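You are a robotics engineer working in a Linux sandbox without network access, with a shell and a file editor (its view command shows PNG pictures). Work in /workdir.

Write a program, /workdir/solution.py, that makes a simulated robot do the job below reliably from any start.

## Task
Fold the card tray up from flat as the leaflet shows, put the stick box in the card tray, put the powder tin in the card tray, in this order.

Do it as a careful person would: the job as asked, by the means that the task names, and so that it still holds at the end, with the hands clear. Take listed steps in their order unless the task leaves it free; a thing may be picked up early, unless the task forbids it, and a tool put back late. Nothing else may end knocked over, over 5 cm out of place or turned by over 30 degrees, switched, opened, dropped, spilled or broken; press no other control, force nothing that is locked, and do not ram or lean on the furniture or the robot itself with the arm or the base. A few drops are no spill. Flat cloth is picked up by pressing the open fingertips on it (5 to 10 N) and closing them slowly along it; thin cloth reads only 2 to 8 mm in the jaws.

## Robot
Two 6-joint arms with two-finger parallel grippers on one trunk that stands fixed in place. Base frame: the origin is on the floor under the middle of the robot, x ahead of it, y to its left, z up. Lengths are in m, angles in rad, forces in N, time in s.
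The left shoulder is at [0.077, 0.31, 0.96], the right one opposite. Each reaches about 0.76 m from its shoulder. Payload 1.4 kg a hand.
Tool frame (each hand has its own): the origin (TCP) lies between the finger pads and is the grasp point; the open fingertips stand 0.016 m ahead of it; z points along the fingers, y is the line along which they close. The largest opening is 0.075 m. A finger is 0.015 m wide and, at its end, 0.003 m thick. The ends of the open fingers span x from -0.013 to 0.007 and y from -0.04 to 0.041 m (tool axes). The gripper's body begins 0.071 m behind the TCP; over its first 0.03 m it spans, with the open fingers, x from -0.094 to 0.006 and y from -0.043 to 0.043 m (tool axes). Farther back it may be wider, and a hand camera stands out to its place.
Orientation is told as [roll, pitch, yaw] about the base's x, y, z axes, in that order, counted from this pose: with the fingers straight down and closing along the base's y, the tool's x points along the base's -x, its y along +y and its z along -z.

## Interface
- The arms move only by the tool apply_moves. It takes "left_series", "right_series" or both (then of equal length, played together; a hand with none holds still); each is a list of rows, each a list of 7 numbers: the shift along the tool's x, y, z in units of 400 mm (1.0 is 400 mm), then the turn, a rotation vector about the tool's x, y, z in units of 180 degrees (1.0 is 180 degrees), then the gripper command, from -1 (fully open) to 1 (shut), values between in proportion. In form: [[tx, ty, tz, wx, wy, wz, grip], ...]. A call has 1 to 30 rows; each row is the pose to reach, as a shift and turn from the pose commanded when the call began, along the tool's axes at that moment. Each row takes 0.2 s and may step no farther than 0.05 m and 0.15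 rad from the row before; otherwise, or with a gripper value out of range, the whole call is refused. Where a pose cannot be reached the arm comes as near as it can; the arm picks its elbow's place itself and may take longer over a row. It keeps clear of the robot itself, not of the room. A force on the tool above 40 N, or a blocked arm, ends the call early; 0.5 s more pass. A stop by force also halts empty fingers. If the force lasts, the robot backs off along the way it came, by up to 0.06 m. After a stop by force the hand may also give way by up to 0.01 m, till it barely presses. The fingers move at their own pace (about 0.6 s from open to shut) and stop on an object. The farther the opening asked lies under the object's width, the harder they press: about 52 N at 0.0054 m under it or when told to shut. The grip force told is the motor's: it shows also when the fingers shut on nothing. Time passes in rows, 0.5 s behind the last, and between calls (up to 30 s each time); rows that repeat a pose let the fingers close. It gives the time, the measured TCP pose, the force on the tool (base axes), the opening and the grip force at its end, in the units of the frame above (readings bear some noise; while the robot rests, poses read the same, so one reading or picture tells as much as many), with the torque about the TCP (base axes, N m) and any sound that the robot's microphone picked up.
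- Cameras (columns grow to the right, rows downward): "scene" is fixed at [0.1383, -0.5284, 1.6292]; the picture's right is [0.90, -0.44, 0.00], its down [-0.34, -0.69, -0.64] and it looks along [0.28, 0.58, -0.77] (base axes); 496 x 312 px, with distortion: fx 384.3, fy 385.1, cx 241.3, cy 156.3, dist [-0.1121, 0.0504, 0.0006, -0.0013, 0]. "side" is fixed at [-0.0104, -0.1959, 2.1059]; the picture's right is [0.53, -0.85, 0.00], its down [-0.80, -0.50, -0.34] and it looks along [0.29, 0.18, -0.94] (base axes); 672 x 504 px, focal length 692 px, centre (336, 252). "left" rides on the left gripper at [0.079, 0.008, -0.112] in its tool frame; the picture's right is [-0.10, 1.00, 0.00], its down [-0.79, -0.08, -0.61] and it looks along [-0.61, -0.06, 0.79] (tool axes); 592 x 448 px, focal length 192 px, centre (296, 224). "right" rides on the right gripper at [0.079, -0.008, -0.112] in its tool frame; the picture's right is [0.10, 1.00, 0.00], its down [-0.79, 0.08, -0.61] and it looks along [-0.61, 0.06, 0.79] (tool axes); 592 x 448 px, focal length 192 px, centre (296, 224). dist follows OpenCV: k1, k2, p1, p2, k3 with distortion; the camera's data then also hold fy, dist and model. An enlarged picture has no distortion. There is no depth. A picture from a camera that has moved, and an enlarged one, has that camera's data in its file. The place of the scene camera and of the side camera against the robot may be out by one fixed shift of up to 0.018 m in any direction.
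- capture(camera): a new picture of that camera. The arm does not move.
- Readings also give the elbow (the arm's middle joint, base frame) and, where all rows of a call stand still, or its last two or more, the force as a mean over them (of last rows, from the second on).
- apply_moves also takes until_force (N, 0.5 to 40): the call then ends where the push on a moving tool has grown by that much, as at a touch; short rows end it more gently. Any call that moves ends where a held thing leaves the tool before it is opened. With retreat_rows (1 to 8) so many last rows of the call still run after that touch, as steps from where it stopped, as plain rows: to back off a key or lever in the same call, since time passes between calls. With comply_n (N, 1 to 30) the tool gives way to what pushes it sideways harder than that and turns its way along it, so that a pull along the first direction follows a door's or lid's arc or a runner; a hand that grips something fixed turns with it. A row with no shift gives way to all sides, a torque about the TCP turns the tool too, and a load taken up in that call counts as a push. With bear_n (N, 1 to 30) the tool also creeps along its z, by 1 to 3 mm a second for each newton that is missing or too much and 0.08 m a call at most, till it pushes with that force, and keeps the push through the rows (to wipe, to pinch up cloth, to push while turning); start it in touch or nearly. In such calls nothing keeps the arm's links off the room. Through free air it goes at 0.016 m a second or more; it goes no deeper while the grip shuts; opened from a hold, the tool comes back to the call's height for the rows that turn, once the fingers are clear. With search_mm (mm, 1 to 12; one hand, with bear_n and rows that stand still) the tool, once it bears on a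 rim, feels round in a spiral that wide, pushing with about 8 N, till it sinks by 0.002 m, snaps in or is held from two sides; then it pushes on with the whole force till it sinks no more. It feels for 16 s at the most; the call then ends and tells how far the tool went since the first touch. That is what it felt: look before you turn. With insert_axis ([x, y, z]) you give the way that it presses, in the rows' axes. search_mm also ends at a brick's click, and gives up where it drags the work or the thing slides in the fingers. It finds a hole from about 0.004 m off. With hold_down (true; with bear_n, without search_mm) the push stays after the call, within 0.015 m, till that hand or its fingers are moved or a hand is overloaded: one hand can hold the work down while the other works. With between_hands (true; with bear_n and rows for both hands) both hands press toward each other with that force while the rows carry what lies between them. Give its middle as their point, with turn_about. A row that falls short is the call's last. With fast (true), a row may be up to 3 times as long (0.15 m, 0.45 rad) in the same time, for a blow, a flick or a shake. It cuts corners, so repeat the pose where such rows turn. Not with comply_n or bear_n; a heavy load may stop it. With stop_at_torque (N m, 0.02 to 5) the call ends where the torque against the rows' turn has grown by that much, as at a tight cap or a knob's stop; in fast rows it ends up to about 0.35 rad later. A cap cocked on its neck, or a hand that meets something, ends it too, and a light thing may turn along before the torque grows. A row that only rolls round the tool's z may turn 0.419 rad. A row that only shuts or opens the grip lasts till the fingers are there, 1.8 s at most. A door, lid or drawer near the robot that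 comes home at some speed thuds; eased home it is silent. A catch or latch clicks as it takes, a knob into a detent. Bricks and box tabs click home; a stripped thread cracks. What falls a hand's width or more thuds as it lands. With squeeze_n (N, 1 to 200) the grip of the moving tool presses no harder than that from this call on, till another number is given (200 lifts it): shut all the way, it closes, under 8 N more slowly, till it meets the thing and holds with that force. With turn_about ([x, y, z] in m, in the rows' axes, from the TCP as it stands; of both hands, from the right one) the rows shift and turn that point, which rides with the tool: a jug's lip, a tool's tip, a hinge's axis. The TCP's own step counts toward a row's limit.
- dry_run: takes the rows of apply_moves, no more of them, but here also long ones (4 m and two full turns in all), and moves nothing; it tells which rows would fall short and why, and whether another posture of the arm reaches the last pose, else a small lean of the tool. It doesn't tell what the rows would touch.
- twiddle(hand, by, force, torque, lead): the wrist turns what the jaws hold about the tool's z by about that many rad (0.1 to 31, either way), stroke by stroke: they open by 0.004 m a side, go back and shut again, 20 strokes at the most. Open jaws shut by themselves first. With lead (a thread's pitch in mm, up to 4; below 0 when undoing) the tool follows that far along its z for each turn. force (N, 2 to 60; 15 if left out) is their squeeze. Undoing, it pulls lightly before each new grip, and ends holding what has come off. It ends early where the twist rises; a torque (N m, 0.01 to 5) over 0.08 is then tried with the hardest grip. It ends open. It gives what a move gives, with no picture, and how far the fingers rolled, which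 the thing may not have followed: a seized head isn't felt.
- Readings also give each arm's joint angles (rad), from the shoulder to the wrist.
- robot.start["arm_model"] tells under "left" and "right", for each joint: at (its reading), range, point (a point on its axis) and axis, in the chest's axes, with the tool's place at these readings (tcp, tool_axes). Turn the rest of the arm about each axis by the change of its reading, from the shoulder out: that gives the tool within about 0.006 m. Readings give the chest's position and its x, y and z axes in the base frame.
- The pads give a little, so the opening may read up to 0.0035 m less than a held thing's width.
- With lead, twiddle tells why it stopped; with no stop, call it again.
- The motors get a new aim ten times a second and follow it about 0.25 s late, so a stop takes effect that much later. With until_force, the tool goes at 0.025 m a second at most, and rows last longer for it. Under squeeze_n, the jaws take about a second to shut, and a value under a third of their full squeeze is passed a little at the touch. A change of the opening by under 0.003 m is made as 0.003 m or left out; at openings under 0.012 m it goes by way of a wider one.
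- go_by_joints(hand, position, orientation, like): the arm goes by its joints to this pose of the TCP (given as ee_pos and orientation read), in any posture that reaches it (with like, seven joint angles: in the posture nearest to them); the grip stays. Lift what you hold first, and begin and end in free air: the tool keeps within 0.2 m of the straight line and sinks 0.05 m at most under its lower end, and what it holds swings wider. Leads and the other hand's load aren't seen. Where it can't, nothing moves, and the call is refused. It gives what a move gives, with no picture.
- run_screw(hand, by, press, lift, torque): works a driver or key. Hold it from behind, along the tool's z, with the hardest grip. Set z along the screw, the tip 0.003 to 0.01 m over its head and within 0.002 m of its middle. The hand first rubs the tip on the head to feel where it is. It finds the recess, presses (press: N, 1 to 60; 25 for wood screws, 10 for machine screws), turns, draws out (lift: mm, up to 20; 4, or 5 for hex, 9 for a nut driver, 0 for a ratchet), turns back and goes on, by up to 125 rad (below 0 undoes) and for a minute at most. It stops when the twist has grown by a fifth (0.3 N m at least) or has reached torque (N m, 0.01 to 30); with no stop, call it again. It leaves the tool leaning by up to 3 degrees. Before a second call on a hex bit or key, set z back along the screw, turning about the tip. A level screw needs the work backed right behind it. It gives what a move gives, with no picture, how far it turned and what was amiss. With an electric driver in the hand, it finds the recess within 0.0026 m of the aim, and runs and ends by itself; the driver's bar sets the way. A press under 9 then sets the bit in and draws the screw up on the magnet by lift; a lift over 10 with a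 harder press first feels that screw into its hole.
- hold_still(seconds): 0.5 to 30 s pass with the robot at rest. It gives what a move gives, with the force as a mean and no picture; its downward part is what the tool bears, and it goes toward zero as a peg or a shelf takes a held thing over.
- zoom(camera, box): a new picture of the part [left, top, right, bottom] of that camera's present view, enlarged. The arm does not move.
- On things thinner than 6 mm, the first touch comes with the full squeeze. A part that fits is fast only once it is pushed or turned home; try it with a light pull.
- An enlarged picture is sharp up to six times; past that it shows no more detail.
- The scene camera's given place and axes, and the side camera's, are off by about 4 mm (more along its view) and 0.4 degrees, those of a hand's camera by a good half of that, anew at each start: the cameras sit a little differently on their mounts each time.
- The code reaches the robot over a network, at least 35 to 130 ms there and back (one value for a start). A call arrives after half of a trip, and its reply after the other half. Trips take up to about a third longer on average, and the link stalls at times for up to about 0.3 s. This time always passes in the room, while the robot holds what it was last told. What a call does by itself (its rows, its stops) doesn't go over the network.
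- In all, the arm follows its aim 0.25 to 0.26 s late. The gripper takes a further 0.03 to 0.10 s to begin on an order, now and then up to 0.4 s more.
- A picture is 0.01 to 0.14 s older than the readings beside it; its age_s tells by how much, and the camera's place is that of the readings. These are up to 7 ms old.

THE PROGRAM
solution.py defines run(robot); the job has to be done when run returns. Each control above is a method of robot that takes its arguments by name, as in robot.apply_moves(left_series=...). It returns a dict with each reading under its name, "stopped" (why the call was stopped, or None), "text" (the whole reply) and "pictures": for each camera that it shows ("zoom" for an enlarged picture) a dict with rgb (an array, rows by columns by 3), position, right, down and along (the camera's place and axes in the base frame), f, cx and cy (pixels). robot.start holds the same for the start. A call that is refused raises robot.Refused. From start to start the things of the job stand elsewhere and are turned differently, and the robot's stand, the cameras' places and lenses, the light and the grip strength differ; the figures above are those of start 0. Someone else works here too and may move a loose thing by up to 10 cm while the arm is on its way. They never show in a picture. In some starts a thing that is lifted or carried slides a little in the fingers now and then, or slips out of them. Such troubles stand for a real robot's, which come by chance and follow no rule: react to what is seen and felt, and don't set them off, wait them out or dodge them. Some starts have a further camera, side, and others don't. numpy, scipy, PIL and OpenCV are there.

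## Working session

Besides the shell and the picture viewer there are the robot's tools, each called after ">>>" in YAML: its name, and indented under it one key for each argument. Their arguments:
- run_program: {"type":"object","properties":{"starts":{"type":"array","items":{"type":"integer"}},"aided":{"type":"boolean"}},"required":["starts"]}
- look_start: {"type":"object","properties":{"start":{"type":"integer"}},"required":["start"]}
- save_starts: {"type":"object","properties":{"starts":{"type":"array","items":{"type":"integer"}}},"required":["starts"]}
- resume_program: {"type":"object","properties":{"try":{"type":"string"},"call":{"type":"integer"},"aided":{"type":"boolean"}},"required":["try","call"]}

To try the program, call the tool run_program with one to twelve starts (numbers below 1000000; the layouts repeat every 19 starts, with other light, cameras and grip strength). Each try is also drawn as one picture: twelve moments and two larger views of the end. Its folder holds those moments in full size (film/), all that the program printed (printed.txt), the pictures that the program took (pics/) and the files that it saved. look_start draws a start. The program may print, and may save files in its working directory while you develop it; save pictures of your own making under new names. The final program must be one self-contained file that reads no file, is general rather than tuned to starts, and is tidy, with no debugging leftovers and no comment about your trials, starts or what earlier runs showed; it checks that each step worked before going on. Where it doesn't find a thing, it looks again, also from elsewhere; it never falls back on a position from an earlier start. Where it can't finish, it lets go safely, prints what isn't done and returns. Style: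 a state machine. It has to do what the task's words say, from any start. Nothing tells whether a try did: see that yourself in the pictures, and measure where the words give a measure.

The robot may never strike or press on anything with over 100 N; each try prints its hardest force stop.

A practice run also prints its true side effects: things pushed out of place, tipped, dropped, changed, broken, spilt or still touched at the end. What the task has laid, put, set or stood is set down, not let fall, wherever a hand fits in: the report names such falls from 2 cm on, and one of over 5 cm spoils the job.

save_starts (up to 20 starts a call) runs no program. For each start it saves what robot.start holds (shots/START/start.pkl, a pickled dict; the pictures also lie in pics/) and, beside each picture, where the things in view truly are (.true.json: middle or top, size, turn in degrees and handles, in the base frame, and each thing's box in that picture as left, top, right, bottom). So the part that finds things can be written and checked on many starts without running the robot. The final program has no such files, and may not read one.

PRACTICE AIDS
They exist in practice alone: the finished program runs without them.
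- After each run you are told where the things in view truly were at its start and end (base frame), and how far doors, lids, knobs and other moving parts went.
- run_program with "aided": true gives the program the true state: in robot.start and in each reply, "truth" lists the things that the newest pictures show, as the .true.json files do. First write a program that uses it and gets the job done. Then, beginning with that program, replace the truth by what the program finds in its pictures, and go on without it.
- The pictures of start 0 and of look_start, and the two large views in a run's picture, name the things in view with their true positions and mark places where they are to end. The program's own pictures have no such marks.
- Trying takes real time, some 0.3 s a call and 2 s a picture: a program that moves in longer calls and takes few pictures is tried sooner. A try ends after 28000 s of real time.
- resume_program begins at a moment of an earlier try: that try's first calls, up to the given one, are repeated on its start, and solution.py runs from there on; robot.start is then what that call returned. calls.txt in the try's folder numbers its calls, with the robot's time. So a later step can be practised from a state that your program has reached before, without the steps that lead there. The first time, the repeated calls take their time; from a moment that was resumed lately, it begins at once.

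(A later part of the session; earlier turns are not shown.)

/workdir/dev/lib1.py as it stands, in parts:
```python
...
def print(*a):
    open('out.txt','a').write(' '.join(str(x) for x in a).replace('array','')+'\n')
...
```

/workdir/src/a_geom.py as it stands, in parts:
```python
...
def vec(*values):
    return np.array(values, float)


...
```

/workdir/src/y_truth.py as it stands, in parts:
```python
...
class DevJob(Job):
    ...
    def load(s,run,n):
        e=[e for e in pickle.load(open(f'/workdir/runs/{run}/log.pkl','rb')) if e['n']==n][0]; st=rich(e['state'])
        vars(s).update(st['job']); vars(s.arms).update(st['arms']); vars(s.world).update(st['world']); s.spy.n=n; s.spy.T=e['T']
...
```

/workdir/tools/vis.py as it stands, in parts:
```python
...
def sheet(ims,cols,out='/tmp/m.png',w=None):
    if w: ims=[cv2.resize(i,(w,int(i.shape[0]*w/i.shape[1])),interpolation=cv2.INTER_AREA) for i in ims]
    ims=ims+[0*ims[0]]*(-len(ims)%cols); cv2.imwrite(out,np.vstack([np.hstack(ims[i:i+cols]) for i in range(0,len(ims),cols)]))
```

```bash
cd /workdir && cat src/d_sight.py src/e_job.py src/y_truth.py
```

```text
# ---------------------------------------------------------------------------------- seeing the tray

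# Short pieces of the tray's edges. Each is a band between two `rims`, which are one line at a crease.
Edges = namedtuple('Edges', 'rims along outward panel')
PIECE = 0.009
NAMES = list(panels(dict.fromkeys(HINGES, 0)))


def tray_edges(folds):
    rows = []
    for index, (name, (corners, axes)) in enumerate(panels(folds).items()):
        def add(start, end, across, outward, tabs=False):
            count = round(math.dist(start, end) / PIECE)
            middles = start + np.outer((np.arange(count) + 0.5) / count, end - start)
            middles += tabs * 0.0032 * np.outer(abs(abs(middles[:, 1]) - 0.035) < 0.013, outward)
            rows.append(np.hstack([middles + across, middles - across,
                                   np.tile([*(end - start) / count, *outward, index], (count, 1))]))

        ahead, normal = axes[:, 0], axes[:, 2]
        for side in {'wall': (1,), 'ear': (1, 2, 3, 4, 5), 'outer': (0, 2), 'inner': (0, 1, 2)}.get(name[0], ()):
            start, end = corners[side], corners[(side + 1) % len(corners)]
            step = (end - start) @ axes / math.dist(start, end)
            add(start, end, normal * CARD / 2000, axes[:, 1] * step[0] - ahead * step[1], (name[0], side) == ('inner', 1))
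        if name in folds:
            half = min(folds[name], 120) / 2
            for depth in (1 / math.cos(math.radians(half)), -1):
                shift = swung(normal, ahead, half) * depth * CARD / 2000
                add(corners[0] + shift, corners[1 if name[0] == 'ear' else 3] + shift, 0 * Z, 0 * Z)
        else:
            for su, sv in itertools.product((-1, 1), repeat=2):
                add(vec(su * 0.1023, sv * 0.0213, 0.003), vec(su * 0.1023, sv * 0.0492, 0.003), 0.0023 * U, Z)
    rows = np.vstack(rows)
    return Edges(rows[:, :6].reshape(-1, 2, 3), rows[:, 6:9], rows[:, 9:12], rows[:, 12].astype(int))


def behind_card(points, eye, folds, reach=1.0):
    """Which rays from the eye meet a panel before `reach` times the way to the points."""
    hidden, rays = np.zeros(len(points), bool), points - eye
    for corners, axes in panels(folds).values():
        share = (corners[0] - eye) @ axes[:, 2] / (rays @ axes[:, 2] + 1e-12)
        hits, outline = (eye + rays * share[:, None]) @ axes[:, :2], corners @ axes[:, :2]
        outward = (np.roll(outline, -1, 0) - outline) @ [[0, 1], [-1, 0]]
        hidden |= (share > 0) & (share < reach) & (hits @ outward.T < (outline * outward).sum(1)).all(1)
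    return hidden


def unit(vectors):
    return vectors / (np.linalg.norm(vectors, axis=-1, keepdims=True) + 1e-12)


class View:
    """A picture from a hand's camera, as brightness and warmth of colour, both in logarithms."""

    def __init__(self, picture, tip, balls):
        self.rgb, self.tip, self.balls = picture['rgb'], tip, balls
        self.focal, self.centre = picture['f'], vec(picture['cx'], picture['cy']) - 0.5
        axes = np.stack([picture[axis] for axis in ('right', 'down', 'along')], 1)
        self.read = Frame(vec(*picture['position']), Rotation.from_matrix(axes).as_matrix())
        red, green, blue = cv2.split(cv2.GaussianBlur(self.rgb.astype(np.float32), (0, 0), 0.6) + 12)
        self.tones = cv2.merge([np.log((red + green + blue) / 3 + 40), np.log((0.7 * red + 0.3 * green) / blue)])

    def camera(self, error, tray=NO_ERROR):
        """Where the camera truly is, in the tray's frame."""
        pos = self.tip + error.pos + error.rot @ (self.read.pos - self.tip)
        return Frame((pos - tray.pos) @ tray.rot, tray.rot.T @ error.rot @ self.read.rot)

    def pixels(self, camera, points):
        local = (points - camera.pos) @ camera.rot
        return local[..., :2] / np.maximum(local[..., 2:], 1e-4) * self.focal + self.centre

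    def sample(self, pixels, image=None):
        image = self.tones if image is None else image
        grid = np.clip(pixels, -1e4, 1e4).astype(np.float32).reshape(len(pixels), -1, 2)
        found = cv2.remap(image, grid, None, cv2.INTER_LINEAR, borderMode=cv2.BORDER_REPLICATE)
        return found.reshape(pixels.shape[:-1] + image.shape[2:])

    def shows(self, camera, points):
        """Which points lie in the picture and not behind an arm."""
        rays = (points - camera.pos) @ camera.rot
        centres = (self.balls[:, :3] - self.read.pos) @ self.read.rot
        along = np.clip(unit(rays) @ centres.T, 0, np.linalg.norm(rays, axis=-1, keepdims=True))
        apart = (centres ** 2).sum(1) + along * (along - 2 * unit(rays) @ centres.T)
        return ((abs(self.pixels(camera, points) - self.centre) < self.centre - 4).all(-1)
                & (apart > self.balls[:, 3] ** 2).all(-1))

    def visible(self, camera, folds):
        """The pieces of edge in sight: their numbers, the rims that show, their sideways and which are outline."""
        edges = tray_edges(folds)
        rays = edges.rims.mean(1) - camera.pos
        nearer = np.linalg.norm(edges.rims - camera.pos, axis=2).argmin(1)
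        rims = np.stack([nearer, np.where((edges.outward * rays).sum(1) < 0, 1 - nearer, nearer)], 1)
        ends = np.take_along_axis(edges.rims, rims[..., None], 1)
        points = ends.mean(1) - 0.001 * unit(rays)
        bent = np.array([abs(folds.get(name, 0)) > 25 for name in NAMES])[edges.panel]
        seen = np.flatnonzero((edges.outward.any(1) | bent) & self.shows(camera, points)
                              & ~behind_card(points, camera.pos, folds))
        aside = unit(np.cross(edges.along, rays))[seen]
        left, right = (behind_card(points[seen] + way * aside, camera.pos, folds, 9) for way in (-0.005, 0.005))
        return seen, rims[seen], ends[seen], edges.along[seen], aside * np.where(right, -1, 1)[:, None], left != right

    def responses(self, camera, folds, reach):
        """For each piece in sight, how much the picture looks like it at offsets of up to `reach` pixels."""
        seen, rims, ends, along, aside, outline = self.visible(camera, folds)
        if len(seen) < 10:
            raise Trouble('too little of the tray is in sight')
        middle = ends.mean(1)
        line = self.pixels(camera, middle[:, None] + along[:, None] * np.linspace(-0.4, 0.4, 5)[:, None])
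        normal = unit((aside @ camera.rot)[:, :2])
        half = np.minimum(abs(((self.pixels(camera, ends[:, 0]) - line[:, 2]) * normal).sum(1)), 5)
        offsets = np.arange(-reach - 9, reach + 9.1, 0.5)
        profile = self.sample(line[:, :, None] + offsets[:, None] * normal[:, None, None]).mean(1)

        def at(shift):
            grid = np.stack(np.broadcast_arrays(np.arange(18, len(offsets) - 18) + 2 * shift[:, None],
                                                np.arange(len(seen))[:, None]), -1)
            return self.sample(grid, profile)

        steps = [np.linalg.norm((at(side * half + 0.8) - at(side * half - 0.8)) * (1, 1.5), axis=2) for side in (-1, 1)]
        strength = sum(step / (step + 0.12) for step in steps) / 2
        cooler = (at(-half - 2.5) - at(half + 2.5))[..., 1]
        strength *= np.where(outline[:, None], np.clip(0.4 + cooler / 0.25, 0.1, 1), np.clip(1.6 - abs(cooler) / 0.25, 0.3, 1))
        return Match(seen, rims, line[:, 2], normal, offsets[18:-18], strength)


Match = namedtuple('Match', 'seen rims pixels normal offsets strength')


class Fit:
    """Fits the hand's error, the tray's place and its folds to a view, each within its own spread."""

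    def __init__(self, view, error, tray, folds, spread):
        self.view, self.error, self.tray, self.folds, self.spread = view, error, tray, folds, spread
        self.change = np.zeros(len(spread))

    def state(self, more=0):
        change = self.change + more
        return (Frame(self.error.pos + change[:3] / 1000, turn(np.radians(change[3:6])) @ self.error.rot),
                Frame(self.tray.pos + change[6:9] / 1000, yawed(change[9]) @ self.tray.rot),
                {hinge: self.folds[hinge] + step for hinge, step in zip(HINGES, change[10:])})

    def match(self, reach, more=0):
        error, tray, folds = self.state(more)
        return self.view.responses(self.view.camera(error, tray), folds, reach)

    def score(self, more=0, reach=2):
        return (self.match(reach, more).strength.max(1) - 0.3).sum()

    def slopes(self, match):
        """Pixels that each piece moves sideways for a unit of each unknown."""
        columns, rims = [], tray_edges(self.state()[2]).rims
        for index, nudge in enumerate(np.eye(len(self.change)) / 100):
            error, tray, folds = self.state(nudge)
            moved = tray_edges(folds).rims if index >= 10 else rims
            pixels = self.view.pixels(self.view.camera(error, tray), moved[match.seen[:, None], match.rims].mean(1))
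            columns.append(100 * ((pixels - match.pixels) * match.normal).sum(1))
        return np.stack(columns, 1)

    def refine(self, reaches=(24, 12, 5)):
        for reach in reaches:
            match = self.match(reach)
            slopes, step = self.slopes(match), 0 * self.change
            appeal = match.strength ** 4 * (match.strength >= cv2.dilate(match.strength, np.ones((1, 5))) - 0.03)
            for blur in np.geomspace(reach / 2, max(reach / 8, 0.8), 12):
                weights = appeal * np.exp(-((match.offsets - (slopes @ step)[:, None]) / blur) ** 2 / 2)
                weights /= (weights.sum(1, keepdims=True) + 0.04) * (2 + blur ** 2)
                self.information = slopes.T @ (slopes * weights.sum(1)[:, None]) + np.diag(self.spread ** -2)
                step = np.linalg.solve(self.information, slopes.T @ (weights @ match.offsets) - self.change / self.spread ** 2)
            self.change = self.change + step
        match = self.match(1)
        self.found = match.strength.max(1) > 0.33
        self.panel = tray_edges(self.folds).panel[match.seen]
        return self


# ---------------------------------------------------------------------------------- the job

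class Job:
    def __init__(self, robot):
        self.arms, self.world = Arms(robot), World()
        self.error = dict.fromkeys(HANDS, NO_ERROR)
        self.pinning = None

    def goal(self, hand, way):
        return goal_of(self.world.tray, way, self.error[hand])

    def move(self, hand, ways, **options):
        arms, rows = self.arms, []
        for way in ways:
            rows += arms.line(rows[-1] if rows else arms.goal[hand], self.goal(hand, way), way.pace)
            if way.wait or way is ways[-1]:
                arms.play(hand, rows, **options)
                rows = []
            if way.wait:
                arms.call('hold_still', seconds=way.wait)

    def parking(self, hand):
        return Goal(vec(0.26, -0.36 * END[hand], 0.94), DOWN, OPEN)

    def travel(self, hand, goal):
        """Through free air, by the joints: straight there if that is clear, else higher or by the parking place."""
        arms, world = self.arms, self.world
        start, other = arms.goal[hand], arms.goal[OTHER[hand]]
        standing = arm_balls(OTHER[hand], joints(OTHER[hand], other.pos, other.rot), other.opening)
        raised = [g._replace(pos=g.pos + 0.04 * Z) for g in (start, goal)]
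        park = self.parking(hand)
        routes = []
        for via in ([], raised, [park], [raised[0], park, raised[1]]):
            knots = [joints(hand, g.pos, g.rot) for g in (start, *via, goal)]
            q = np.vstack([np.linspace(a, b, math.ceil(np.linalg.norm(b - a) / 0.07) + 2)[1:]
                           for a, b in zip(knots, knots[1:])])
            balls = arm_balls(hand, q, goal.opening)
            room = np.minimum(world.room(q, balls, world.tray, False), 1000 * arm_gap(balls, standing))
            routes.append((room.min(), q))
            if room.min() >= min(room[0], room[-1], ROOMY) - 2:
                break
        q = max(routes, key=lambda route: route[0])[1]
        arms.play(hand, [Goal(pos, rot, goal.opening) for pos, rot in zip(*limbs(hand, q)[2:])])

    def unpin(self):
        if self.pinning:
            (hand, way), self.pinning = self.pinning, None
            light = way._replace(force=0 * Z)
            if way.at[2] > 20:
                self.move(hand, [light, light._replace(opening=50, wait=0.5)])
                light = light._replace(opening=50)
            self.move(hand, [light._replace(at=way.at + 3 * Z), light._replace(at=way.at * vec(1, 1, 0) + 85 * Z)])
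            self.travel(hand, self.parking(hand))

    def pin(self, hand, way):
        if self.pinning and self.pinning[0] == hand and all(map(np.allclose, self.pinning[1][:4], way[:4])):
            self.move(hand, [way])
            return
        self.unpin()
        self.travel(OTHER[hand], self.parking(OTHER[hand]))
        light = way._replace(force=0 * Z, opening=50 if way.at[2] > 20 else way.opening)
        self.travel(hand, self.goal(hand, light._replace(at=way.at * vec(1, 1, 0) + 85 * Z)))
        self.look(hand)
        if way.at[2] > 20:
            self.move(hand, [light, light._replace(opening=0, wait=0.5), way])
        else:
            self.move(hand, [light._replace(at=way.at + 12 * Z), light._replace(pace=2), way])
        self.pinning = hand, way

    def work(self, plan, tilt=0):
        if plan.pin:
            self.pin(OTHER[plan.hand], plan.pin)
        else:
            self.unpin()
            self.travel(OTHER[plan.hand], self.parking(OTHER[plan.hand]))
        self.travel(plan.hand, self.goal(plan.hand, plan.ways[0]))
        self.look(plan.hand)
        self.move(plan.hand, plan.ways[1:2])
        self.look(plan.hand)
        if tilt:
            grip, tip = plan.pin._replace(force=0 * Z, pace=6), turn(-tilt * V * math.radians(4))
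            pivot = -tilt * FLOOR_U * U
            self.move(OTHER[plan.hand], [grip, grip._replace(at=pivot + tip @ (grip.at - pivot) + 12 * Z, stance=tip @ grip.stance)])
            self.move(plan.hand, plan.ways[2:3])
            self.each(plan.hand, -1)
            self.move(OTHER[plan.hand], [grip, plan.pin])
        self.move(plan.hand, plan.ways[2:])
        return plan

    def lower(self, plan, sv):
        """Lays the floor back on the table by the gripped wall, which folds that wall up."""
        self.unpin()
        grip, out = plan.ways[-1]._replace(force=0 * Z, wait=0), sv * V
        hinge = vec(grip.at[0], -sv * FLOOR_V, 20)
        ways = [grip._replace(at=hinge + 2 * FLOOR_V * swung(out, Z, angle)) for angle in (35, 20, 0)]
        ways += [ways[-1]._replace(at=ways[-1].at + 18 * out + up * Z, opening=OPEN, pace=pace)
                 for up, pace in ((2, 4), (75, 20))]
        self.move(plan.hand, ways)

    def shift(self, hand, u, sv, target):
        self.unpin()
        hold = stance(90 + 90 * END[hand])
        grip = Way(vec(u, sv * FLOOR_V, 36), hold, 0)
        over = Way(vec(u, sv * (FLOOR_V + 14), 90), hold, OPEN)
        self.travel(hand, self.goal(hand, over))
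        self.look(hand)
        self.move(hand, [over._replace(at=over.at - 54 * Z), grip._replace(pace=3, wait=0.5)])
        start = self.world.tray
        for k in np.linspace(0, 1, 9)[1:]:
            self.world.tray = Frame(start.pos + (target.pos - start.pos) * k, start.rot @ turn(rotvec(start.rot.T @ target.rot) * k))
            self.move(hand, [grip._replace(pace=10)])
        self.move(hand, [over._replace(at=over.at - 54 * Z, pace=4), over])


# ---- dev only: truth-based sight, logging, resume
import pickle, os, json, glob, copy
np.set_printoptions(precision=3, suppress=True, linewidth=160)
OLD={}
exec(open('/workdir/dev/lib0.py').read()+open('/workdir/dev/vis0.py').read(),OLD)
def say(*a): open('out.txt','a').write(' '.join(str(x) for x in a).replace('array','').replace('np.float64','')+'\n')
def plain(x):
    if isinstance(x,tuple) and hasattr(x,'_fields'): return ('NT',type(x).__name__,[plain(v) for v in x])
    if isinstance(x,dict): return {k:plain(v) for k,v in x.items()}
    if isinstance(x,(list,tuple)): return type(x)(plain(v) for v in x)
    return x
def rich(x):
    if isinstance(x,tuple) and len(x)==3 and isinstance(x[0],str) and x[0]=='NT': return globals()[x[1]](*[rich(v) for v in x[2]])
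    if isinstance(x,dict): return {k:rich(v) for k,v in x.items()}
    if isinstance(x,(list,tuple)): return type(x)(rich(v) for v in x)
    return x
def true_folds(T):
    a={}; fl=-1 if T['card tray']['yaw']>0 else 1
    for n,t in T.items():
        if 'now' not in t or not n.startswith('card tray'): continue
        w=n.split()[2:]; su=fl*(1 if 'right' in w else -1); sv=fl*(1 if 'back' in w else -1)
        a[('ear',su,sv) if 'ear' in w else ('outer',su) if 'outer' in w else ('inner',su) if 'inner' in w else ('top',su) if 'top' in w else ('wall',sv)]=t['now']
    return a
def fold_text(a):
    d=lambda *k:'%d'%round(a[k]) if k in a else '?'
    return ('W %s %s'%(d('wall',-1),d('wall',1))+''.join(' %s e %s %s o %s %s %s'%('LR'[su>0],d('ear',su,-1),d('ear',su,1),d('outer',su),d('top',su),d('inner',su)) for su in (-1,1))).replace(' o 0 0 0','').replace(' L e 0 0 R',' R').replace(' R e 0 0','')
class Spy:
    def __init__(s,robot): s.r=robot; s.start=robot.start; s.Refused=robot.Refused; s.n=0; s.log=[]; s.T=OLD['truth'](robot.start); s.job=None
    def __getattr__(s,name):
        def f(**k):
            if s.log: st=s.job.state(); old=s.log[-1].get('state',st); st['job']['pinning']=st['job']['pinning'] or old['job']['pinning']; s.log[-1]['state']=dict(st,arms=old['arms'])
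            r=getattr(s.r,name)(**k); s.n+=1; s.T.update(OLD['truth'](r)); s.log.append(dict(n=s.n,name=name,r=r,T=dict(s.T)))
            for key in r:
                if 'sound' in key or 'heard' in key or 'micro' in key: say('SOUND',s.n,key,r[key])
            return r
        return f
_play=Arms.play
def play(self,hand,rows,**o):
    _play(self,hand,rows,**o); self.robot.log[-1]['state']=self.robot.job.state()
Arms.play=play
class DevJob(Job):
    slow=False
    def state(s): return plain(dict(job={k:v for k,v in vars(s).items() if k not in('arms','world','spy','each','truth')},arms={k:v for k,v in vars(s.arms).items() if k not in('robot','reading')},world=dict(vars(s.world))))
    def load(s,run,n):
        e=[e for e in pickle.load(open(f'/workdir/runs/{run}/log.pkl','rb')) if e['n']==n][0]; st=rich(e['state'])
        vars(s).update(st['job']); vars(s.arms).update(st['arms']); vars(s.world).update(st['world']); s.spy.n=n; s.spy.T=e['T']
    def truth(s):
        T=s.spy.T; s.world.tray=Frame(*OLD['tray_truth'](T))
        if not s.fake or not s.spy.log: s.world.folds.update(true_folds(T))
        for n in ('stick box','powder tin','leaflet'):
            if n in T: s.world.things[n]=Block(vec(*T[n]['centre']),yawed(T[n]['yaw']),vec(*T[n]['size'])/2)
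        if 'leaflet' in T:
            b=s.world.things['leaflet']; R=b.rot if b.rot[0,1]>0 else b.rot@yawed(180); s.world.things['leaflet']=Block(b.pos,R@turn(-U*math.atan2(b.half[1],b.half[2])),vec(.21,.003,.164))
    def look(s,h):
        r=s.arms.call('capture',camera=h); s.truth()
        if s.fake: return
        pic=r['pictures'][h]; p,Rh=s.arms.pose(h); pc,Rc=OLD['campose'](pic); c,Rt=s.world.tray
        tip=p+Rh@TIP/1000; dp,E=s.error[h]; Rc1=E@Rc; pc1=tip+dp+E@(pc-tip)
        R,t,n,res=OLD['fit'](pic,Rc1.T@Rt,Rc1.T@(c-pc1),{k:math.radians(v) for k,v in s.world.folds.items()},ranges=(20,12,6,3,3),draw=f'fit{s.spy.n:03d}.png')
        Rc2=Rt@R.T; E=Rc2@Rc.T; err=Frame(c-Rc2@t+E@(tip-pc)-tip,E)
        ok=n>=50 and np.linalg.norm(err.pos)<.018 and np.linalg.norm(rotvec(E))<.13
        if ok: s.error[h]=err
        (n<80 or res>.3 or not ok) and say(s.spy.n,'look',h[0],n,'%.2f'%res,(err.pos*1000).round().astype(int),np.degrees(rotvec(E)).round(1),ok)
    def st(s,h,way):
        p,R=s.arms.pose(h); dp,E=s.error[h]; c,Rt=s.world.tray; c2,R2=OLD['tray_truth'](s.spy.T); I=lambda v:np.round(v).astype(int)
        d=I(Rt.T@(c2-c)*1000); yaw=math.degrees(rotvec(Rt.T@R2)[2]); tilt=s.spy.T['card tray']['tilt']
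        say(s.spy.n,h[0],I(way.at),I(Rt.T@((p+dp-c)*1000+R@TIP+E@R@(way.point-TIP))-way.at),'F',I(Rt.T@s.arms.reading[h+'_force']),'w%.0f'%s.arms.opening(h),fold_text(true_folds(s.spy.T)),*(['MOVED',d,'%.1f'%yaw,tilt] if abs(d).max()>1 or abs(yaw)>1 or tilt>1 else []))
    def move(s,h,ways,**o):
        if s.slow and len(ways)>3:
            k=0
            for i in range(len(ways)):
                if i>=s.slow-1 or i==len(ways)-1: Job.move(s,h,ways[k:i+1],**o); s.st(h,ways[i]); k=i+1; s.each(h,i)
        else: Job.move(s,h,ways,**o)
    def each(s,h,i): pass
    def work(s,strokes,slow=0,pins=FLOOR_PINS,passing=(),tilt=0):
        strokes=list(strokes); s.truth(); p=s.world.plan(strokes,s.world.tray,pins,passing); s.slow=slow
        st=lambda w:(w.at.round().astype(int),round(heading(-w.stance[:,0])),np.degrees(-w.stance[:2,2]).round().astype(int))
        say('PLAN %.0f'%p.score,p.hand,*st(p.ways[1]),*(['pin',*st(p.pin),p.pin.opening] if p.pin else []))
        Job.work(s,p,tilt); s.slow=0
        if not slow: s.st(p.hand,p.ways[-1])
        return p
    def zoomat(s,cam,p,half=70):
        pic=pickle.load(open(f'/workdir/shots/{START}/start.pkl','rb'))['pictures'][cam]; pc,Rc=OLD['campose'](pic); c,Rt=s.world.tray
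        x=OLD['proj'](pic,Rc.T@(c+Rt@vec(*p)/1000-pc)); H,W=pic['rgb'].shape[:2]; x=np.clip(x,[half,half*.75],[W-half,H-half*.75])
        s.arms.call('zoom',camera=cam,box=[int(b) for b in (x[0]-half,x[1]-half*.75,x[0]+half,x[1]+half*.75)])
def run(robot):
    spy=Spy(robot); g=spy.job=DevJob(spy); g.spy=spy
    if STATE: g.load(*STATE)
    g.fake=type(robot).__name__=='Fake'; g.truth()
    if g.fake: robot.job=g
    try: exp(g)
    except Trouble as t: say('TROUBLE',spy.n,t)
    finally:
        if spy.log: spy.log[-1]['state']=g.state()
        if not g.fake: pickle.dump(spy.log,open('log.pkl','wb'))
def zoomtip(g,h,pt,half=24):
    s=-END[h]; P=pt/1000-[.079,.008*s,-.112]; x=np.array([[-.1*s,1,0],[-.79,-.08*s,-.61],[-.61,-.06*s,.79]])@P; x=x[:2]/x[2]*192+[296,224]
    g.arms.call('zoom',camera=h,box=[int(v) for v in (x[0]-half,x[1]-half*.75,x[0]+half,x[1]+half*.75)])
```

```bash
cd /workdir && cat tools/vis.py; cat /tmp/t1.py; cat tools/fake.py; cat tools/mk.sh; cat tools/last.sh; cat dev/e9.py; cat dev/e8.py dev/e7.py; cat dev/lib0.py
```

```text
# offline helpers for vision tests
import glob,sys,pickle,time,os,json
exec(''.join(open(f).read() for f in sorted(glob.glob('/workdir/src/[a-y]_*.py'))))
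def mkview(r,h,pic=None):
    pose=lambda h:(vec(*r[h+'_ee_pos']),OLD['from_rpy'](r[h+'_orientation']))
    B={k:np.c_[arm_balls(k,joints(k,*pose(k)),1000*r[k+'_grip_width']),RADII] for k in HANDS}
    B[OTHER[h]][:,3]+=.004
    p,R=pose(h); return View(pic or r['pictures'][h],p+R@TIP/1000,np.vstack([B[h][:len(HAND_BALLS)-2],B[OTHER[h]]]))
def samples(runs):
    for run in runs:
        try: L=pickle.load(open(run+'/log.pkl','rb'))
        except Exception: continue
        last=None
        for e in L:
            r=e['r']
            if 'left_ee_pos' in r: last=r
            for h in HANDS:
                if h in r.get('pictures',{}) and last and 'T' in e:
                    yield f"{os.path.basename(run)[:3]}@{e['n']}{h[0]}",h,last,mkview(last,h,r['pictures'][h]),Frame(*OLD['tray_truth'](e['T'])),dict.fromkeys(HINGES,0.)|true_folds(e['T']),e['T']
def draw(fit,name='',k=2):
    o=cv2.resize(fit.view.rgb[...,::-1],None,fx=k,fy=k,interpolation=cv2.INTER_CUBIC); m=fit.match(1)
    for p,n,s in zip(m.pixels,m.normal,m.strength.max(1)):
        c=(p+.5)*k-.5; t=vec(-n[1],n[0])*2*k; cv2.line(o,tuple(((c-t)*8).astype(int)),tuple(((c+t)*8).astype(int)),(0,255,0) if s>.33 else (0,0,255),1,cv2.LINE_AA,3)
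    cv2.putText(o,name,(5,25),0,.8,(255,0,0),2); return o
def sheet(ims,cols,out='/tmp/m.png',w=None):
    if w: ims=[cv2.resize(i,(w,int(i.shape[0]*w/i.shape[1])),interpolation=cv2.INTER_AREA) for i in ims]
    ims=ims+[0*ims[0]]*(-len(ims)%cols); cv2.imwrite(out,np.vstack([np.hstack(ims[i:i+cols]) for i in range(0,len(ims),cols)]))
exec(open('/workdir/tools/vis.py').read())
S=list(samples(sorted(glob.glob('/workdir/runs/0[345]*_start16')))); print(len(S))
ims=[];t=time.time()
for name,h,r,v,tray,folds,T in S[::7]:
    f=Fit(v,NO_ERROR,tray,folds,vec(*[6]*3,*[3]*3,.01,.01,.01,.01,*[3]*12)).refine()
    print(name,f.change[:3].round().astype(int),f.change[3:6].round(1),f.change[10:].round().astype(int),len(f.found),'%.2f'%f.found.mean())
    ims.append(draw(f,name)[:640])
print((time.time()-t)/len(ims))
sheet(ims[3::len(ims)//4][:4],2,w=1000)
"""offline check of solution.py (experiment form): reach, arm-arm, trunk and table clearance"""
import os,sys,json,glob
os.makedirs('/tmp/fake',exist_ok=True); os.chdir('/tmp/fake'); open('out.txt','w')
bp=print
exec(open('/workdir/solution.py').read())
def balls(h,p,Rm,g):
    w=(1-g)*.01875; B=[]
    for s in (1,-1):
        for x,z,r in [(-5,10,6),(-10,-8,11),(-8,-30,11),(-28,-30,11),(-5,-60,13),(-30,-60,13),(-55,-62,13),(-84,-70,12)]: B.append((x/1e3,s*(w+r*.7e-3),z/1e3,r/1e3))
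        for x in (-22,-67): B.append((x/1e3,s*.032,-.092,.018))
    B+=[(-.0445,0,-.115,.033),(-.0445,0,-.15,.035),(-.0445,0,-.18,.04),(.088,0,-.122,.028),(.04,0,-.135,.012)]
    B=A(B); B[:,:3]=B[:,:3]@Rm.T+p
    q=ik(h,p,Rm); e=A([math.cos(q[0]),math.sin(q[0]),0]); Z=A([0,0,1.]); d=lambda a:e*math.sin(a)+Z*math.cos(a)
    a=A([.06,.3 if h=='left' else -.3,.96])+.02*e; b=a+.264*d(q[1]); c=b+.2522*d(q[1]+q[2]-.24); t=q[1]+q[2]+q[3]
    return np.vstack([B,[[*(b+(c-b)*k),.04] for k in np.linspace(0,1,7)],[[*(c+.0706*d(t)+.04*d(t-math.pi/2)),.04]]])
class Fake:
    fake=1
    def __init__(s):
        s.start=pickle.load(open(f'/workdir/shots/{START}/start.pkl','rb')); s.n=0
        s.start['truth']=[t for f in glob.glob(f'/workdir/shots/{START}/pics/*.true.json') for t in json.load(open(f))['things']]
        if STATE:
            Lg=[e for e in pickle.load(open(f'/workdir/runs/{STATE[0]}/log.pkl','rb')) if e['n']<=STATE[1]]
            s.start=[e['r'] for e in Lg if 'left_ee_pos' in e['r']][-1]
    def apply_moves(s,**k):
        n=len(k.get('left_series') or k['right_series']); worst=[9,9,9]
        for i in range(n):
            P={}
            for h in s.p:
                p,Rm,g=s.p[h]
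                if h+'_series' in k: r=A(k[h+'_series'][i]); p,Rm,g=p+Rm@r[:3]*.4,Rm@rv(r[3:6]*math.pi),r[6]
                P[h]=(p,Rm,g)
            a,b=[balls(h,*P[h]) for h in P]; ab=np.vstack([a,b])
            worst=np.minimum(worst,[(np.linalg.norm(a[:,None,:3]-b[:,:3],axis=2)-a[:,3:]-b[:,3]).min(),(np.hypot(np.maximum(ab[:,0]-.15,0),np.maximum(abs(ab[:,2]-.845)-.045,0))-ab[:,3]).min(),min(margin(h,*P[h][:2]) for h in P)])
        s.p=P
        if worst[0]<.025 or worst[1]<.02 or worst[2]<.06: bp('call',G_.n,'arm %.0f trunk %.0f joint %.0f'%(worst[0]*1e3,worst[1]*1e3,worst[2]*57.3),[np.degrees(ik(h,*P[h][:2])).round() for h in P if margin(h,*P[h][:2])<.06])
        r=dict(s.start,stopped=None,truth=[])
        for h in P: r[h+'_ee_pos']=G_.goal[h][0]; r[h+'_orientation']=to_rpy(G_.goal[h][1]); r[h+'_grip_width']=(1-P[h][2])*.0375
        return r
    def __getattr__(s,n): return lambda **k: dict(stopped=None)
f=Fake(); G_=Exp(f,STATE); f.p=dict(G_.cmd); G_.pics=pickle.load(open(f'/workdir/shots/{START}/start.pkl','rb'))['pictures']
G_.frame=lambda:None
exp(G_); bp('calls',G_.n)
#!/bin/bash
cd /workdir; cat src/[a-y]_*.py dev/$1.py > solution.py; python3 tools/fake2.py
#!/bin/bash
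cd /workdir; d=$(ls -d runs/* | tail -1); echo $d; sed 's/-0 /0 /g; s/ L e 0 0 o 0 0 0//; s/ R e 0 0 o 0 0 0//; s/  */ /g' $d/out.txt
rm -f /tmp/m.png; python3 tools/mont.py /tmp/m.png 4 490 $(ls $d/pics/*zoom.png 2>/dev/null | tail -${1:-8}) $(ls $d/fit*.png 2>/dev/null | tail -${2:-4}) 2>/dev/null
STATE=('058_start16',253); START=16
def exp(g):
    f=g.world.folds; h='right'; hold=stance(180)
    g.unpin()
    def dq(h): 
        s=g.arms.sent[h]; return np.degrees(joints(h,*g.arms.pose(h))-joints(h,s.pos,s.rot)).round(1)
    def sync(h):
        s=g.arms.sent[h]; t=g.arms.reading['time_s']; a=dq(h),dq(OTHER[h])
        r=g.arms.call('go_by_joints',hand=h,position=s.pos.tolist(),orientation=OLD['to_rpy'](s.rot).tolist(),like=g.arms.reading[h+'_joint angles'])
        say('sync',h,*a,'->',dq(h),dq(OTHER[h]),'dt %.1f'%(g.arms.reading['time_s']-t),r['stopped'],[k for k in r if k not in g.spy.start])
    sync('left'); sync('right')
    w=Way(vec(104,0,62),hold,40,pace=5)
    g.travel(h,g.goal(h,w._replace(at=vec(104,0,100)))); g.look(h)
    g.move(h,[w._replace(at=vec(104,0,72))],squeeze_n=200); g.look(h); g.move(h,[w._replace(pace=2)]); g.st(h,w)
    for F in (8,16,24):
        g.move(h,[w._replace(force=-F*Z,wait=0.5 if F<20 else 20)]); g.st(h,w)
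    sync('left')
    g.zoomat('side',(90,0,20),70)
    g.move(h,[w,w._replace(at=vec(104,0,100))]); g.st(h,w)
    g.zoomat('side',(90,0,20),70)
STATE=None; START=16
def exp(g):
    f=g.world.folds
    p=g.work(lift_strokes(1),12,WALL_PINS[-1]); g.zoomat('side',(0,0,60),110)
    g.slow=2; g.lower(p,1); g.truth()
    if g.fake: f['wall',1]=45; f['wall',-1]=22
    for sv in (1,-1):
        if f['wall',sv]<10: return
        g.work(wall_strokes(sv,f),4)
        if g.fake: f['wall',sv]=65
        g.truth()
    for su in (1,-1):
        for sv in (-1,1):
            g.work(ear_strokes(su,sv,f),6)
            if g.fake: f['ear',su,sv]=60
    g.zoomat('side',(0,0,20),110); g.zoomat('scene',(0,0,20),80)
STATE=None; START=16
import re
def exp(g):
    s=g.arms.sent[LEFT]
    for web in (90,0):
      for z in (.62,.66,.7,.74,.78,.82,.86,.9,.95):
        o=[]
        for y in (-.1,0,.1,.2,.3,.4):
            xs=np.linspace(.35,.147,30); R=yawed(-90)@stance(web)
            rows=[np.r_[s.rot.T@(vec(x,y,z)-s.pos)/.4,rotvec(s.rot.T@R)/math.pi,1].tolist() for x in xs]
            r=g.arms.call('dry_run',left_series=rows); t=r.get('text','')
            m=re.search(r"row (\d+): ([^;]*);",t)
            if not m: o.append('-'); continue
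            k=int(m.group(1))-1; b=arm_balls(LEFT,joints(LEFT,vec(xs[k],y,z),R),0); i=(b[:,0]-RADII)[:30].argmin()
            o.append('%3d@%3d%s'%(1000*(b[i,0]-RADII[i]),1000*b[i,2],'B' if 'body' in m.group(2) else '?'))
        say(web,z,*o)
    say(t[:400])
import math, pickle, os, time
import numpy as np
import cv2
from scipy.spatial.transform import Rotation as Rot

DOWN = np.diag([-1.0, 1.0, -1.0])
def rz(a): return Rot.from_rotvec([0,0,a]).as_matrix()
def rv(v): return Rot.from_rotvec(v).as_matrix()
def logr(R): return Rot.from_matrix(R).as_rotvec()
def from_rpy(o): return Rot.from_euler('xyz', o).as_matrix() @ DOWN
def to_rpy(R): return Rot.from_matrix(R @ DOWN).as_euler('xyz')
rad=math.radians
np.set_printoptions(precision=4,suppress=True,linewidth=160)
A=np.array
def ik(h,p,R):
    w=A(p)-R@[.0445,0,.1679]-[.06,.3 if h=='left' else -.3,.96]; psi=math.atan2(w[1],w[0]); Q=rz(-psi)@R
    q5=math.asin(np.clip(Q[1,2],-1,1)); t=math.atan2(Q[0,2],Q[2,2])%(2*math.pi)
    r=math.hypot(*w[:2])-.02-.0706*math.sin(t); z=w[2]-.0706*math.cos(t); d=math.hypot(r,z)
    c=(d*d-.264**2-.2522**2)/(2*.264*.2522); e=math.acos(min(c,1))-max(0,c-1)*3
    q2=math.atan2(r,z)-math.atan2(.2522*math.sin(e),.264+.2522*math.cos(e)); q3=e+.2402
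    return A([psi,q2,q3,t-q2-q3,q5,math.atan2(-Q[1,0],Q[1,1])])
def fk(h,q):
    Z=A([0,0,1.]); e=A([math.cos(q[0]),math.sin(q[0]),0]); n=np.cross(Z,e); d=lambda a:e*math.sin(a)+Z*math.cos(a)
    o=A([.06,.3 if h=='left' else -.3,.96]); a=o+.02*e; b=a+.264*d(q[1]); c=b+.2522*d(q[1]+q[2]-.2402); t=q[1]+q[2]+q[3]; w=c+.0706*d(t)
    x=d(t+math.pi/2); z=d(t)*math.cos(q[4])+n*math.sin(q[4]); R=np.stack([x,np.cross(z,x),z],1)@rz(-q[5]); p=w+R@[.0445,0,.1679]
    ax=A([Z,n,n,n,-x,-z]); return p,R,np.hstack([np.cross(ax,p-A([o,a,b,c,w,w])),ax]).T
LO=A([-2.5,-1.536,.45,-1.536,-1.536,-2.059]); HI=A([2.5,2.059,3.054,1.536,1.536,2.059])
def margin(h,p,R):
    q=ik(h,p,R); return np.minimum(q-LO,HI-q).min()
KJ=A([80,80,80,10,10,10.]); FR=np.radians([.3,.85,.5,.6,.55,.55])
class Abort(Exception): pass
class Rig:
    def __init__(s, robot, state=None):
        s.r=robot; s.last=robot.start; s.log=[]; s.n=0
        s.cmd={}
        for h in ('left','right'):
            s.cmd[h]=(A(s.last[h+'_ee_pos']),from_rpy(s.last[h+'_orientation']),-1.0) if state is None else None
        if state is not None:
            L=pickle.load(open(f'/workdir/runs/{state[0]}/log.pkl','rb'))
            e=[e for e in L if e['n']<=state[1]][-1]
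            s.cmd=dict(e['cmd']); s.n=state[1]
        s.goal={h:(*s.cmd[h],np.zeros(6)) for h in s.cmd}; s.rub={h:np.zeros(6) for h in s.cmd}
        if state is not None and 'goal' in e: s.goal=e['goal']; s.rub=e['rub']
    def call(s,name,tag='',**kw):
        s.n+=1
        r=getattr(s.r,name)(**kw)
        if 'left_ee_pos' in r: s.last=r
        s.log.append(dict(n=s.n,name=name,tag=tag,r=r,cmd=dict(s.cmd),goal=dict(s.goal),rub=dict(s.rub)))
        return r
    def save(s): pickle.dump(s.log,open('log.pkl','wb'))
    def pose(s,h): return A(s.last[h+'_ee_pos']),from_rpy(s.last[h+'_orientation'])
    def path(s,h,way,step,turn=0.1):
        p,R,g,F=s.goal[h]; out=[]
        for w in way:
            p1=p if w[0] is None else A(w[0],float); R1=R if w[1] is None else w[1]; g1=g if w[2] is None else w[2]
            F1=w[3] if len(w)>3 else F if w[0] is None else np.zeros(6)
            d=logr(R.T@R1); n=max(1,int(math.ceil(max(np.linalg.norm(p1-p)/step,np.linalg.norm(d)/turn+np.linalg.norm((F1-F)[:3])/3))))
            for i in range(1,n+1): out.append((p+(p1-p)*i/n,R@rv(d*i/n),g1,F+(F1-F)*i/n))
            p,R,g,F=p1,R1,g1,F1
        return out
    def aim(s,h,w):
        q0=ik(h,*s.goal[h][:2]); q=ik(h,*w[:2]); s.goal[h]=w
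        s.rub[h]=np.clip(s.rub[h]+(q-q0)/.004,-1,1)
        if margin(h,*w[:2])<0: return w[:3]
        p,R,_=fk(h,q+fk(h,q)[2].T@w[3]/KJ+s.rub[h]*FR); return p,R,w[2]
    def move(s,left=None,right=None,step=0.025,tag='',**kw):
        P={h:s.path(h,w,step) for h,w in (('left',left),('right',right)) if w}
        n=max(len(v) for v in P.values())
        for v in P.values(): v+= [v[-1]]*(n-len(v))
        for k in range(0,n,30):
            a={}
            for h,v in P.items():
                p,R,g=s.cmd[h]; v=[s.aim(h,w) for w in v[k:k+30]]
                b=min(v,key=lambda w:margin(h,*w[:2]))
                if margin(h,*b[:2])<0: print('UNREACH',s.n+1,h,np.degrees(ik(h,*b[:2])).round())
                a[h+'_series']=[[*map(float,R.T@(q-p)/0.4),*map(float,logr(R.T@Q)/math.pi),float(gg)] for q,Q,gg in v]
                s.cmd[h]=v[-1]
            r=s.call('apply_moves',tag,**a,**kw)
            for key in r:
                if 'reach' in key or 'clear' in key or 'short' in key: print('NOTE',s.n,key[:5],r[key]); raise Abort()
            if r['stopped']:
                print('STOP',s.n,r['stopped']); raise Abort()
        return r
    def show(s,h,tag=''):
        p,R=s.pose(h); c=s.cmd[h]
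        print(s.n,tag,h[0],'p',p,'err mm',np.round((p-c[0])*1000,1),'deg',np.round(np.degrees(logr(R@c[1].T)),1),'F',s.last[h+'_force'],'w',s.last[h+'_grip_width'])
    def cap(s,cam,tag=''): return s.call('capture',tag,camera=cam)
    def zoom(s,cam,box,tag=''): return s.call('zoom',tag,camera=cam,box=[int(b) for b in box])
def truth(r): return {t['name']:t for t in r.get('truth',[])}
def angles(r):
    T=truth(r); o=[]
    for n in sorted(T):
        if 'now' in T[n]: o.append(''.join(w[0] for w in n.split()[2:])+'=%.0f'%T[n]['now'])
    t=T.get('card tray')
    return ' '.join(o)+(' | %s yaw %s tilt %s'%(t['centre'],t['yaw'],t['tilt']) if t else '')
```

View /workdir/start0/pics/000_scene.png

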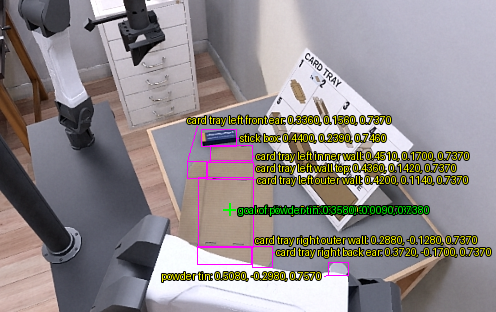

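```bash
cd /workdir && ls shots/0 shots/0/pics; cat shots/0/pics/*scene*.true.json | head -c 3500; ls runs | tail -35 | tr '\n' ' '; du -sh runs
```

```text
shots/0:
pics
start.pkl

shots/0/pics:
000_left.json
000_left.png
000_left.true.json
000_right.json
000_right.png
000_right.true.json
000_scene.json
000_scene.png
000_scene.true.json
000_side.json
000_side.png
000_side.true.json
{"time_s": 0.0, "things": [{"name": "card tray", "centre": [0.354, -0.007, 0.737], "size": [0.216, 0.133, 0.003], "yaw": -119.0, "tilt": 0, "foot_top_z": [0.735, 0.738], "box": [198, 177, 253, 247]}, {"name": "stick box", "centre": [0.44, 0.239, 0.746], "size": [0.105, 0.036, 0.022], "yaw": -17.0, "tilt": 0, "foot_top_z": [0.735, 0.757], "box": [201, 129, 236, 146]}, {"name": "card tray inside", "top": [0.358, -0.009, 0.738], "size": [0.172, 0.106], "yaw": -119.0}, {"name": "powder tin", "centre": [0.508, -0.298, 0.757], "size": [0.044, 0.044, 0.044], "yaw": -16.0, "tilt": 0, "foot_top_z": [0.735, 0.779], "box": [328, 262, 348, 275]}, {"name": "card tray right inner wall", "centre": [0.257, -0.184, 0.737], "handles": [[0.247, -0.202, 0.737]], "moves": "turns", "axis": [-0.88, 0.48, 0.0], "pivot": [0.271, -0.159, 0.737], "now": 0.0, "shut_open": [90.0, 0.0]}, {"name": "card tray left front ear", "centre": [0.336, 0.156, 0.737], "handles": [[0.352, 0.176, 0.737]], "moves": "turns", "axis": [0.88, -0.48, 0.0], "pivot": [0.32, 0.131, 0.737], "now": 0.0, "shut_open": [90.0, 0.0], "box": [187, 161, 207, 178]}, {"name": "card tray right wall top", "centre": [0.273, -0.156, 0.737], "moves": "turns", "axis": [-0.88, 0.48, 0.0], "pivot": [0.274, -0.153, 0.737], "now": 0.0, "shut_open": [90.0, 0.0]}, {"name": "card tray right back ear", "centre": [0.372, -0.17, 0.737], "handles": [[0.357, -0.19, 0.737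]], "moves": "turns", "axis": [-0.88, 0.48, 0.0], "pivot": [0.388, -0.145, 0.737], "now": 0.0, "shut_open": [90.0, 0.0], "box": [252, 246, 272, 267]}, {"name": "card tray left inner wall", "centre": [0.451, 0.17, 0.737], "handles": [[0.461, 0.188, 0.737]], "moves": "turns", "axis": [0.88, -0.48, 0.0], "pivot": [0.437, 0.145, 0.737], "now": 0.0, "shut_open": [90.0, 0.0], "box": [210, 145, 252, 162]}, {"name": "card tray left wall top", "centre": [0.436, 0.142, 0.737], "moves": "turns", "axis": [0.88, -0.48, 0.0], "pivot": [0.434, 0.139, 0.737], "now": 0.0, "shut_open": [90.0, 0.0], "box": [209, 160, 252, 162]}, {"name": "card tray right outer wall", "centre": [0.288, -0.128, 0.737], "moves": "turns", "axis": [-0.88, 0.48, 0.0], "pivot": [0.302, -0.102, 0.737], "now": 0.0, "shut_open": [90.0, 0.0], "box": [197, 246, 251, 264]}, {"name": "card tray left outer wall", "centre": [0.42, 0.114, 0.737], "moves": "turns", "axis": [0.88, -0.48, 0.0], "pivot": [0.406, 0.088, 0.737], "now": 0.0, "shut_open": [90.0, 0.0], "box": [206, 162, 253, 179]}]}025_start16 026_start4 027_start16 028_start16 029_start16 030_start16 031_start16 032_start16 033_start16 034_start16 035_start16 036_start16 037_start16 038_start16 039_start16 040_start16 041_start16 042_start16 043_start16 044_start16 045_start16 046_start16 047_start16 048_start16 049_start16 050_start16 051_start16 052_start16 053_start16 054_start16 055_start16 056_start16 057_start16 058_start16 059_start16 1.1G	runs
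```

```bash
cd /workdir && cat > /tmp/t2.py <<'E'
exec(open('/workdir/tools/vis.py').read())
ims=[]
for s in range(19):
    r=pickle.load(open(f'shots/{s}/start.pkl','rb'))
    print(s,*[(vec(*r[h+'_ee_pos']).round(2),np.degrees(r[h+'_orientation']).round().astype(int)) for h in HANDS],vec(*r['pictures']['scene']['position']).round(2),'side' in r['pictures'])
    if s<12: ims+=[r['pictures'][h]['rgb'][::-1,::-1,::-1] for h in HANDS]
sheet(ims,6,w=330)
E
python3 /tmp/t2.py | sed 's/array//g; s/  */ /g'
```

```text
0 (([0.27, 0.46, 0.97]), ([1, 0, 0])) (([ 0.26, -0.47, 1.01]), ([0, 0, 0])) [ 0.14 -0.53 1.63] True
1 (([0.26, 0.47, 1.02]), ([0, 0, 1])) (([ 0.32, -0.1 , 0.96]), ([ 0, -1, 0])) [ 0.21 -0.85 1.69] True
2 (([0.29, 0.42, 0.95]), ([1, 1, 0])) (([ 0.29, -0.17, 0.99]), ([1, 0, 0])) [0.47 0.52 1.61] True
3 (([0.32, 0.23, 1. ]), ([ 1, -1, 0])) (([ 0.3 , -0.41, 0.95]), ([-1, 1, 0])) [-0.44 1.68 2.06] True
4 (([0.29, 0.16, 0.98]), ([ 0, -1, 0])) (([ 0.29, -0.43, 0.96]), ([-1, 1, 0])) [ 0.23 -0.59 1.55] True
5 (([0.36, 0.17, 0.95]), ([ 1, -1, 0])) (([ 0.26, -0.47, 0.98]), ([0, 0, 0])) [ 0.56 -0.55 1.59] True
6 (([0.33, 0.23, 0.95]), ([ 1, -1, 0])) (([ 0.28, -0.43, 0.99]), ([-1, 0, 0])) [ 0.1 -0.43 1.63] True
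7 (([0.2 , 0.52, 1.02]), ([1, 0, 0])) (([ 0.3 , -0.39, 0.95]), ([-1, 1, 0])) [ 0.18 -0.82 1.78] True
8 (([0.26, 0.08, 1.01]), ([-1, 0, 0])) (([ 0.31, -0.11, 0.95]), ([0, 1, 0])) [0.25 0.62 1.51] True
9 (([0.28, 0.43, 0.95]), ([1, 1, 0])) (([ 0.23, -0.5 , 0.96]), ([0, 0, 0])) [ 0.56 -0.87 1.42] True
10 (([0.32, 0.29, 0.99]), ([ 1, -1, 0])) (([ 0.4 , -0.3 , 0.88]), ([-1, 0, 1])) [ 0.54 -0.5 1.58] True
11 (([0.25, 0.47, 0.97]), ([1, 1, 0])) (([ 0.34, -0.51, 0.95]), ([-2, 0, 0])) [ 0.62 -0.53 1.68] True
12 (([0.28, 0.28, 0.96]), ([ 1, -1, 0])) (([ 0.3 , -0.39, 0.95]), ([0, 1, 0])) [ 0.75 -0.68 1.84] True
13 (([0.32, 0.11, 0.95]), ([ 0, -1, 0])) (([ 0.35, -0.19, 0.95]), ([ 1, -1, 0])) [ 0.61 -0.57 1.5 ] True
14 (([0.32, 0.53, 0.95]), ([ 1, -1, 0])) (([ 0.27, -0.46, 1. ]), ([-1, 1, 0])) [0.34 0.57 1.68] True
15 (([0.34, 0.51, 0.95]), ([ 1, -1, 0])) (([ 0.31, -0.13, 0.99]), ([1, 0, 0])) [ 0.24 -0.55 1.49] True
16 (([0.34, 0.21, 0.95]), ([ 0, -1, 0])) (([ 0.36, -0.48, 0.95]), ([-1, 0, 0])) [ 0.62 -0.72 1.43] True
17 (([0.27, 0.07, 1.01]), ([-1, -1, 0])) (([ 0.3 , -0.25, 0.95]), ([1, 0, 0])) [0.59 0.39 1.54] True
18 (([0.34, 0.52, 0.95]), ([ 1, -1, 0])) (([ 0.26, -0.47, 1. ]), ([-1, 0, 0])) [0.11 0.5 1.68] True
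```

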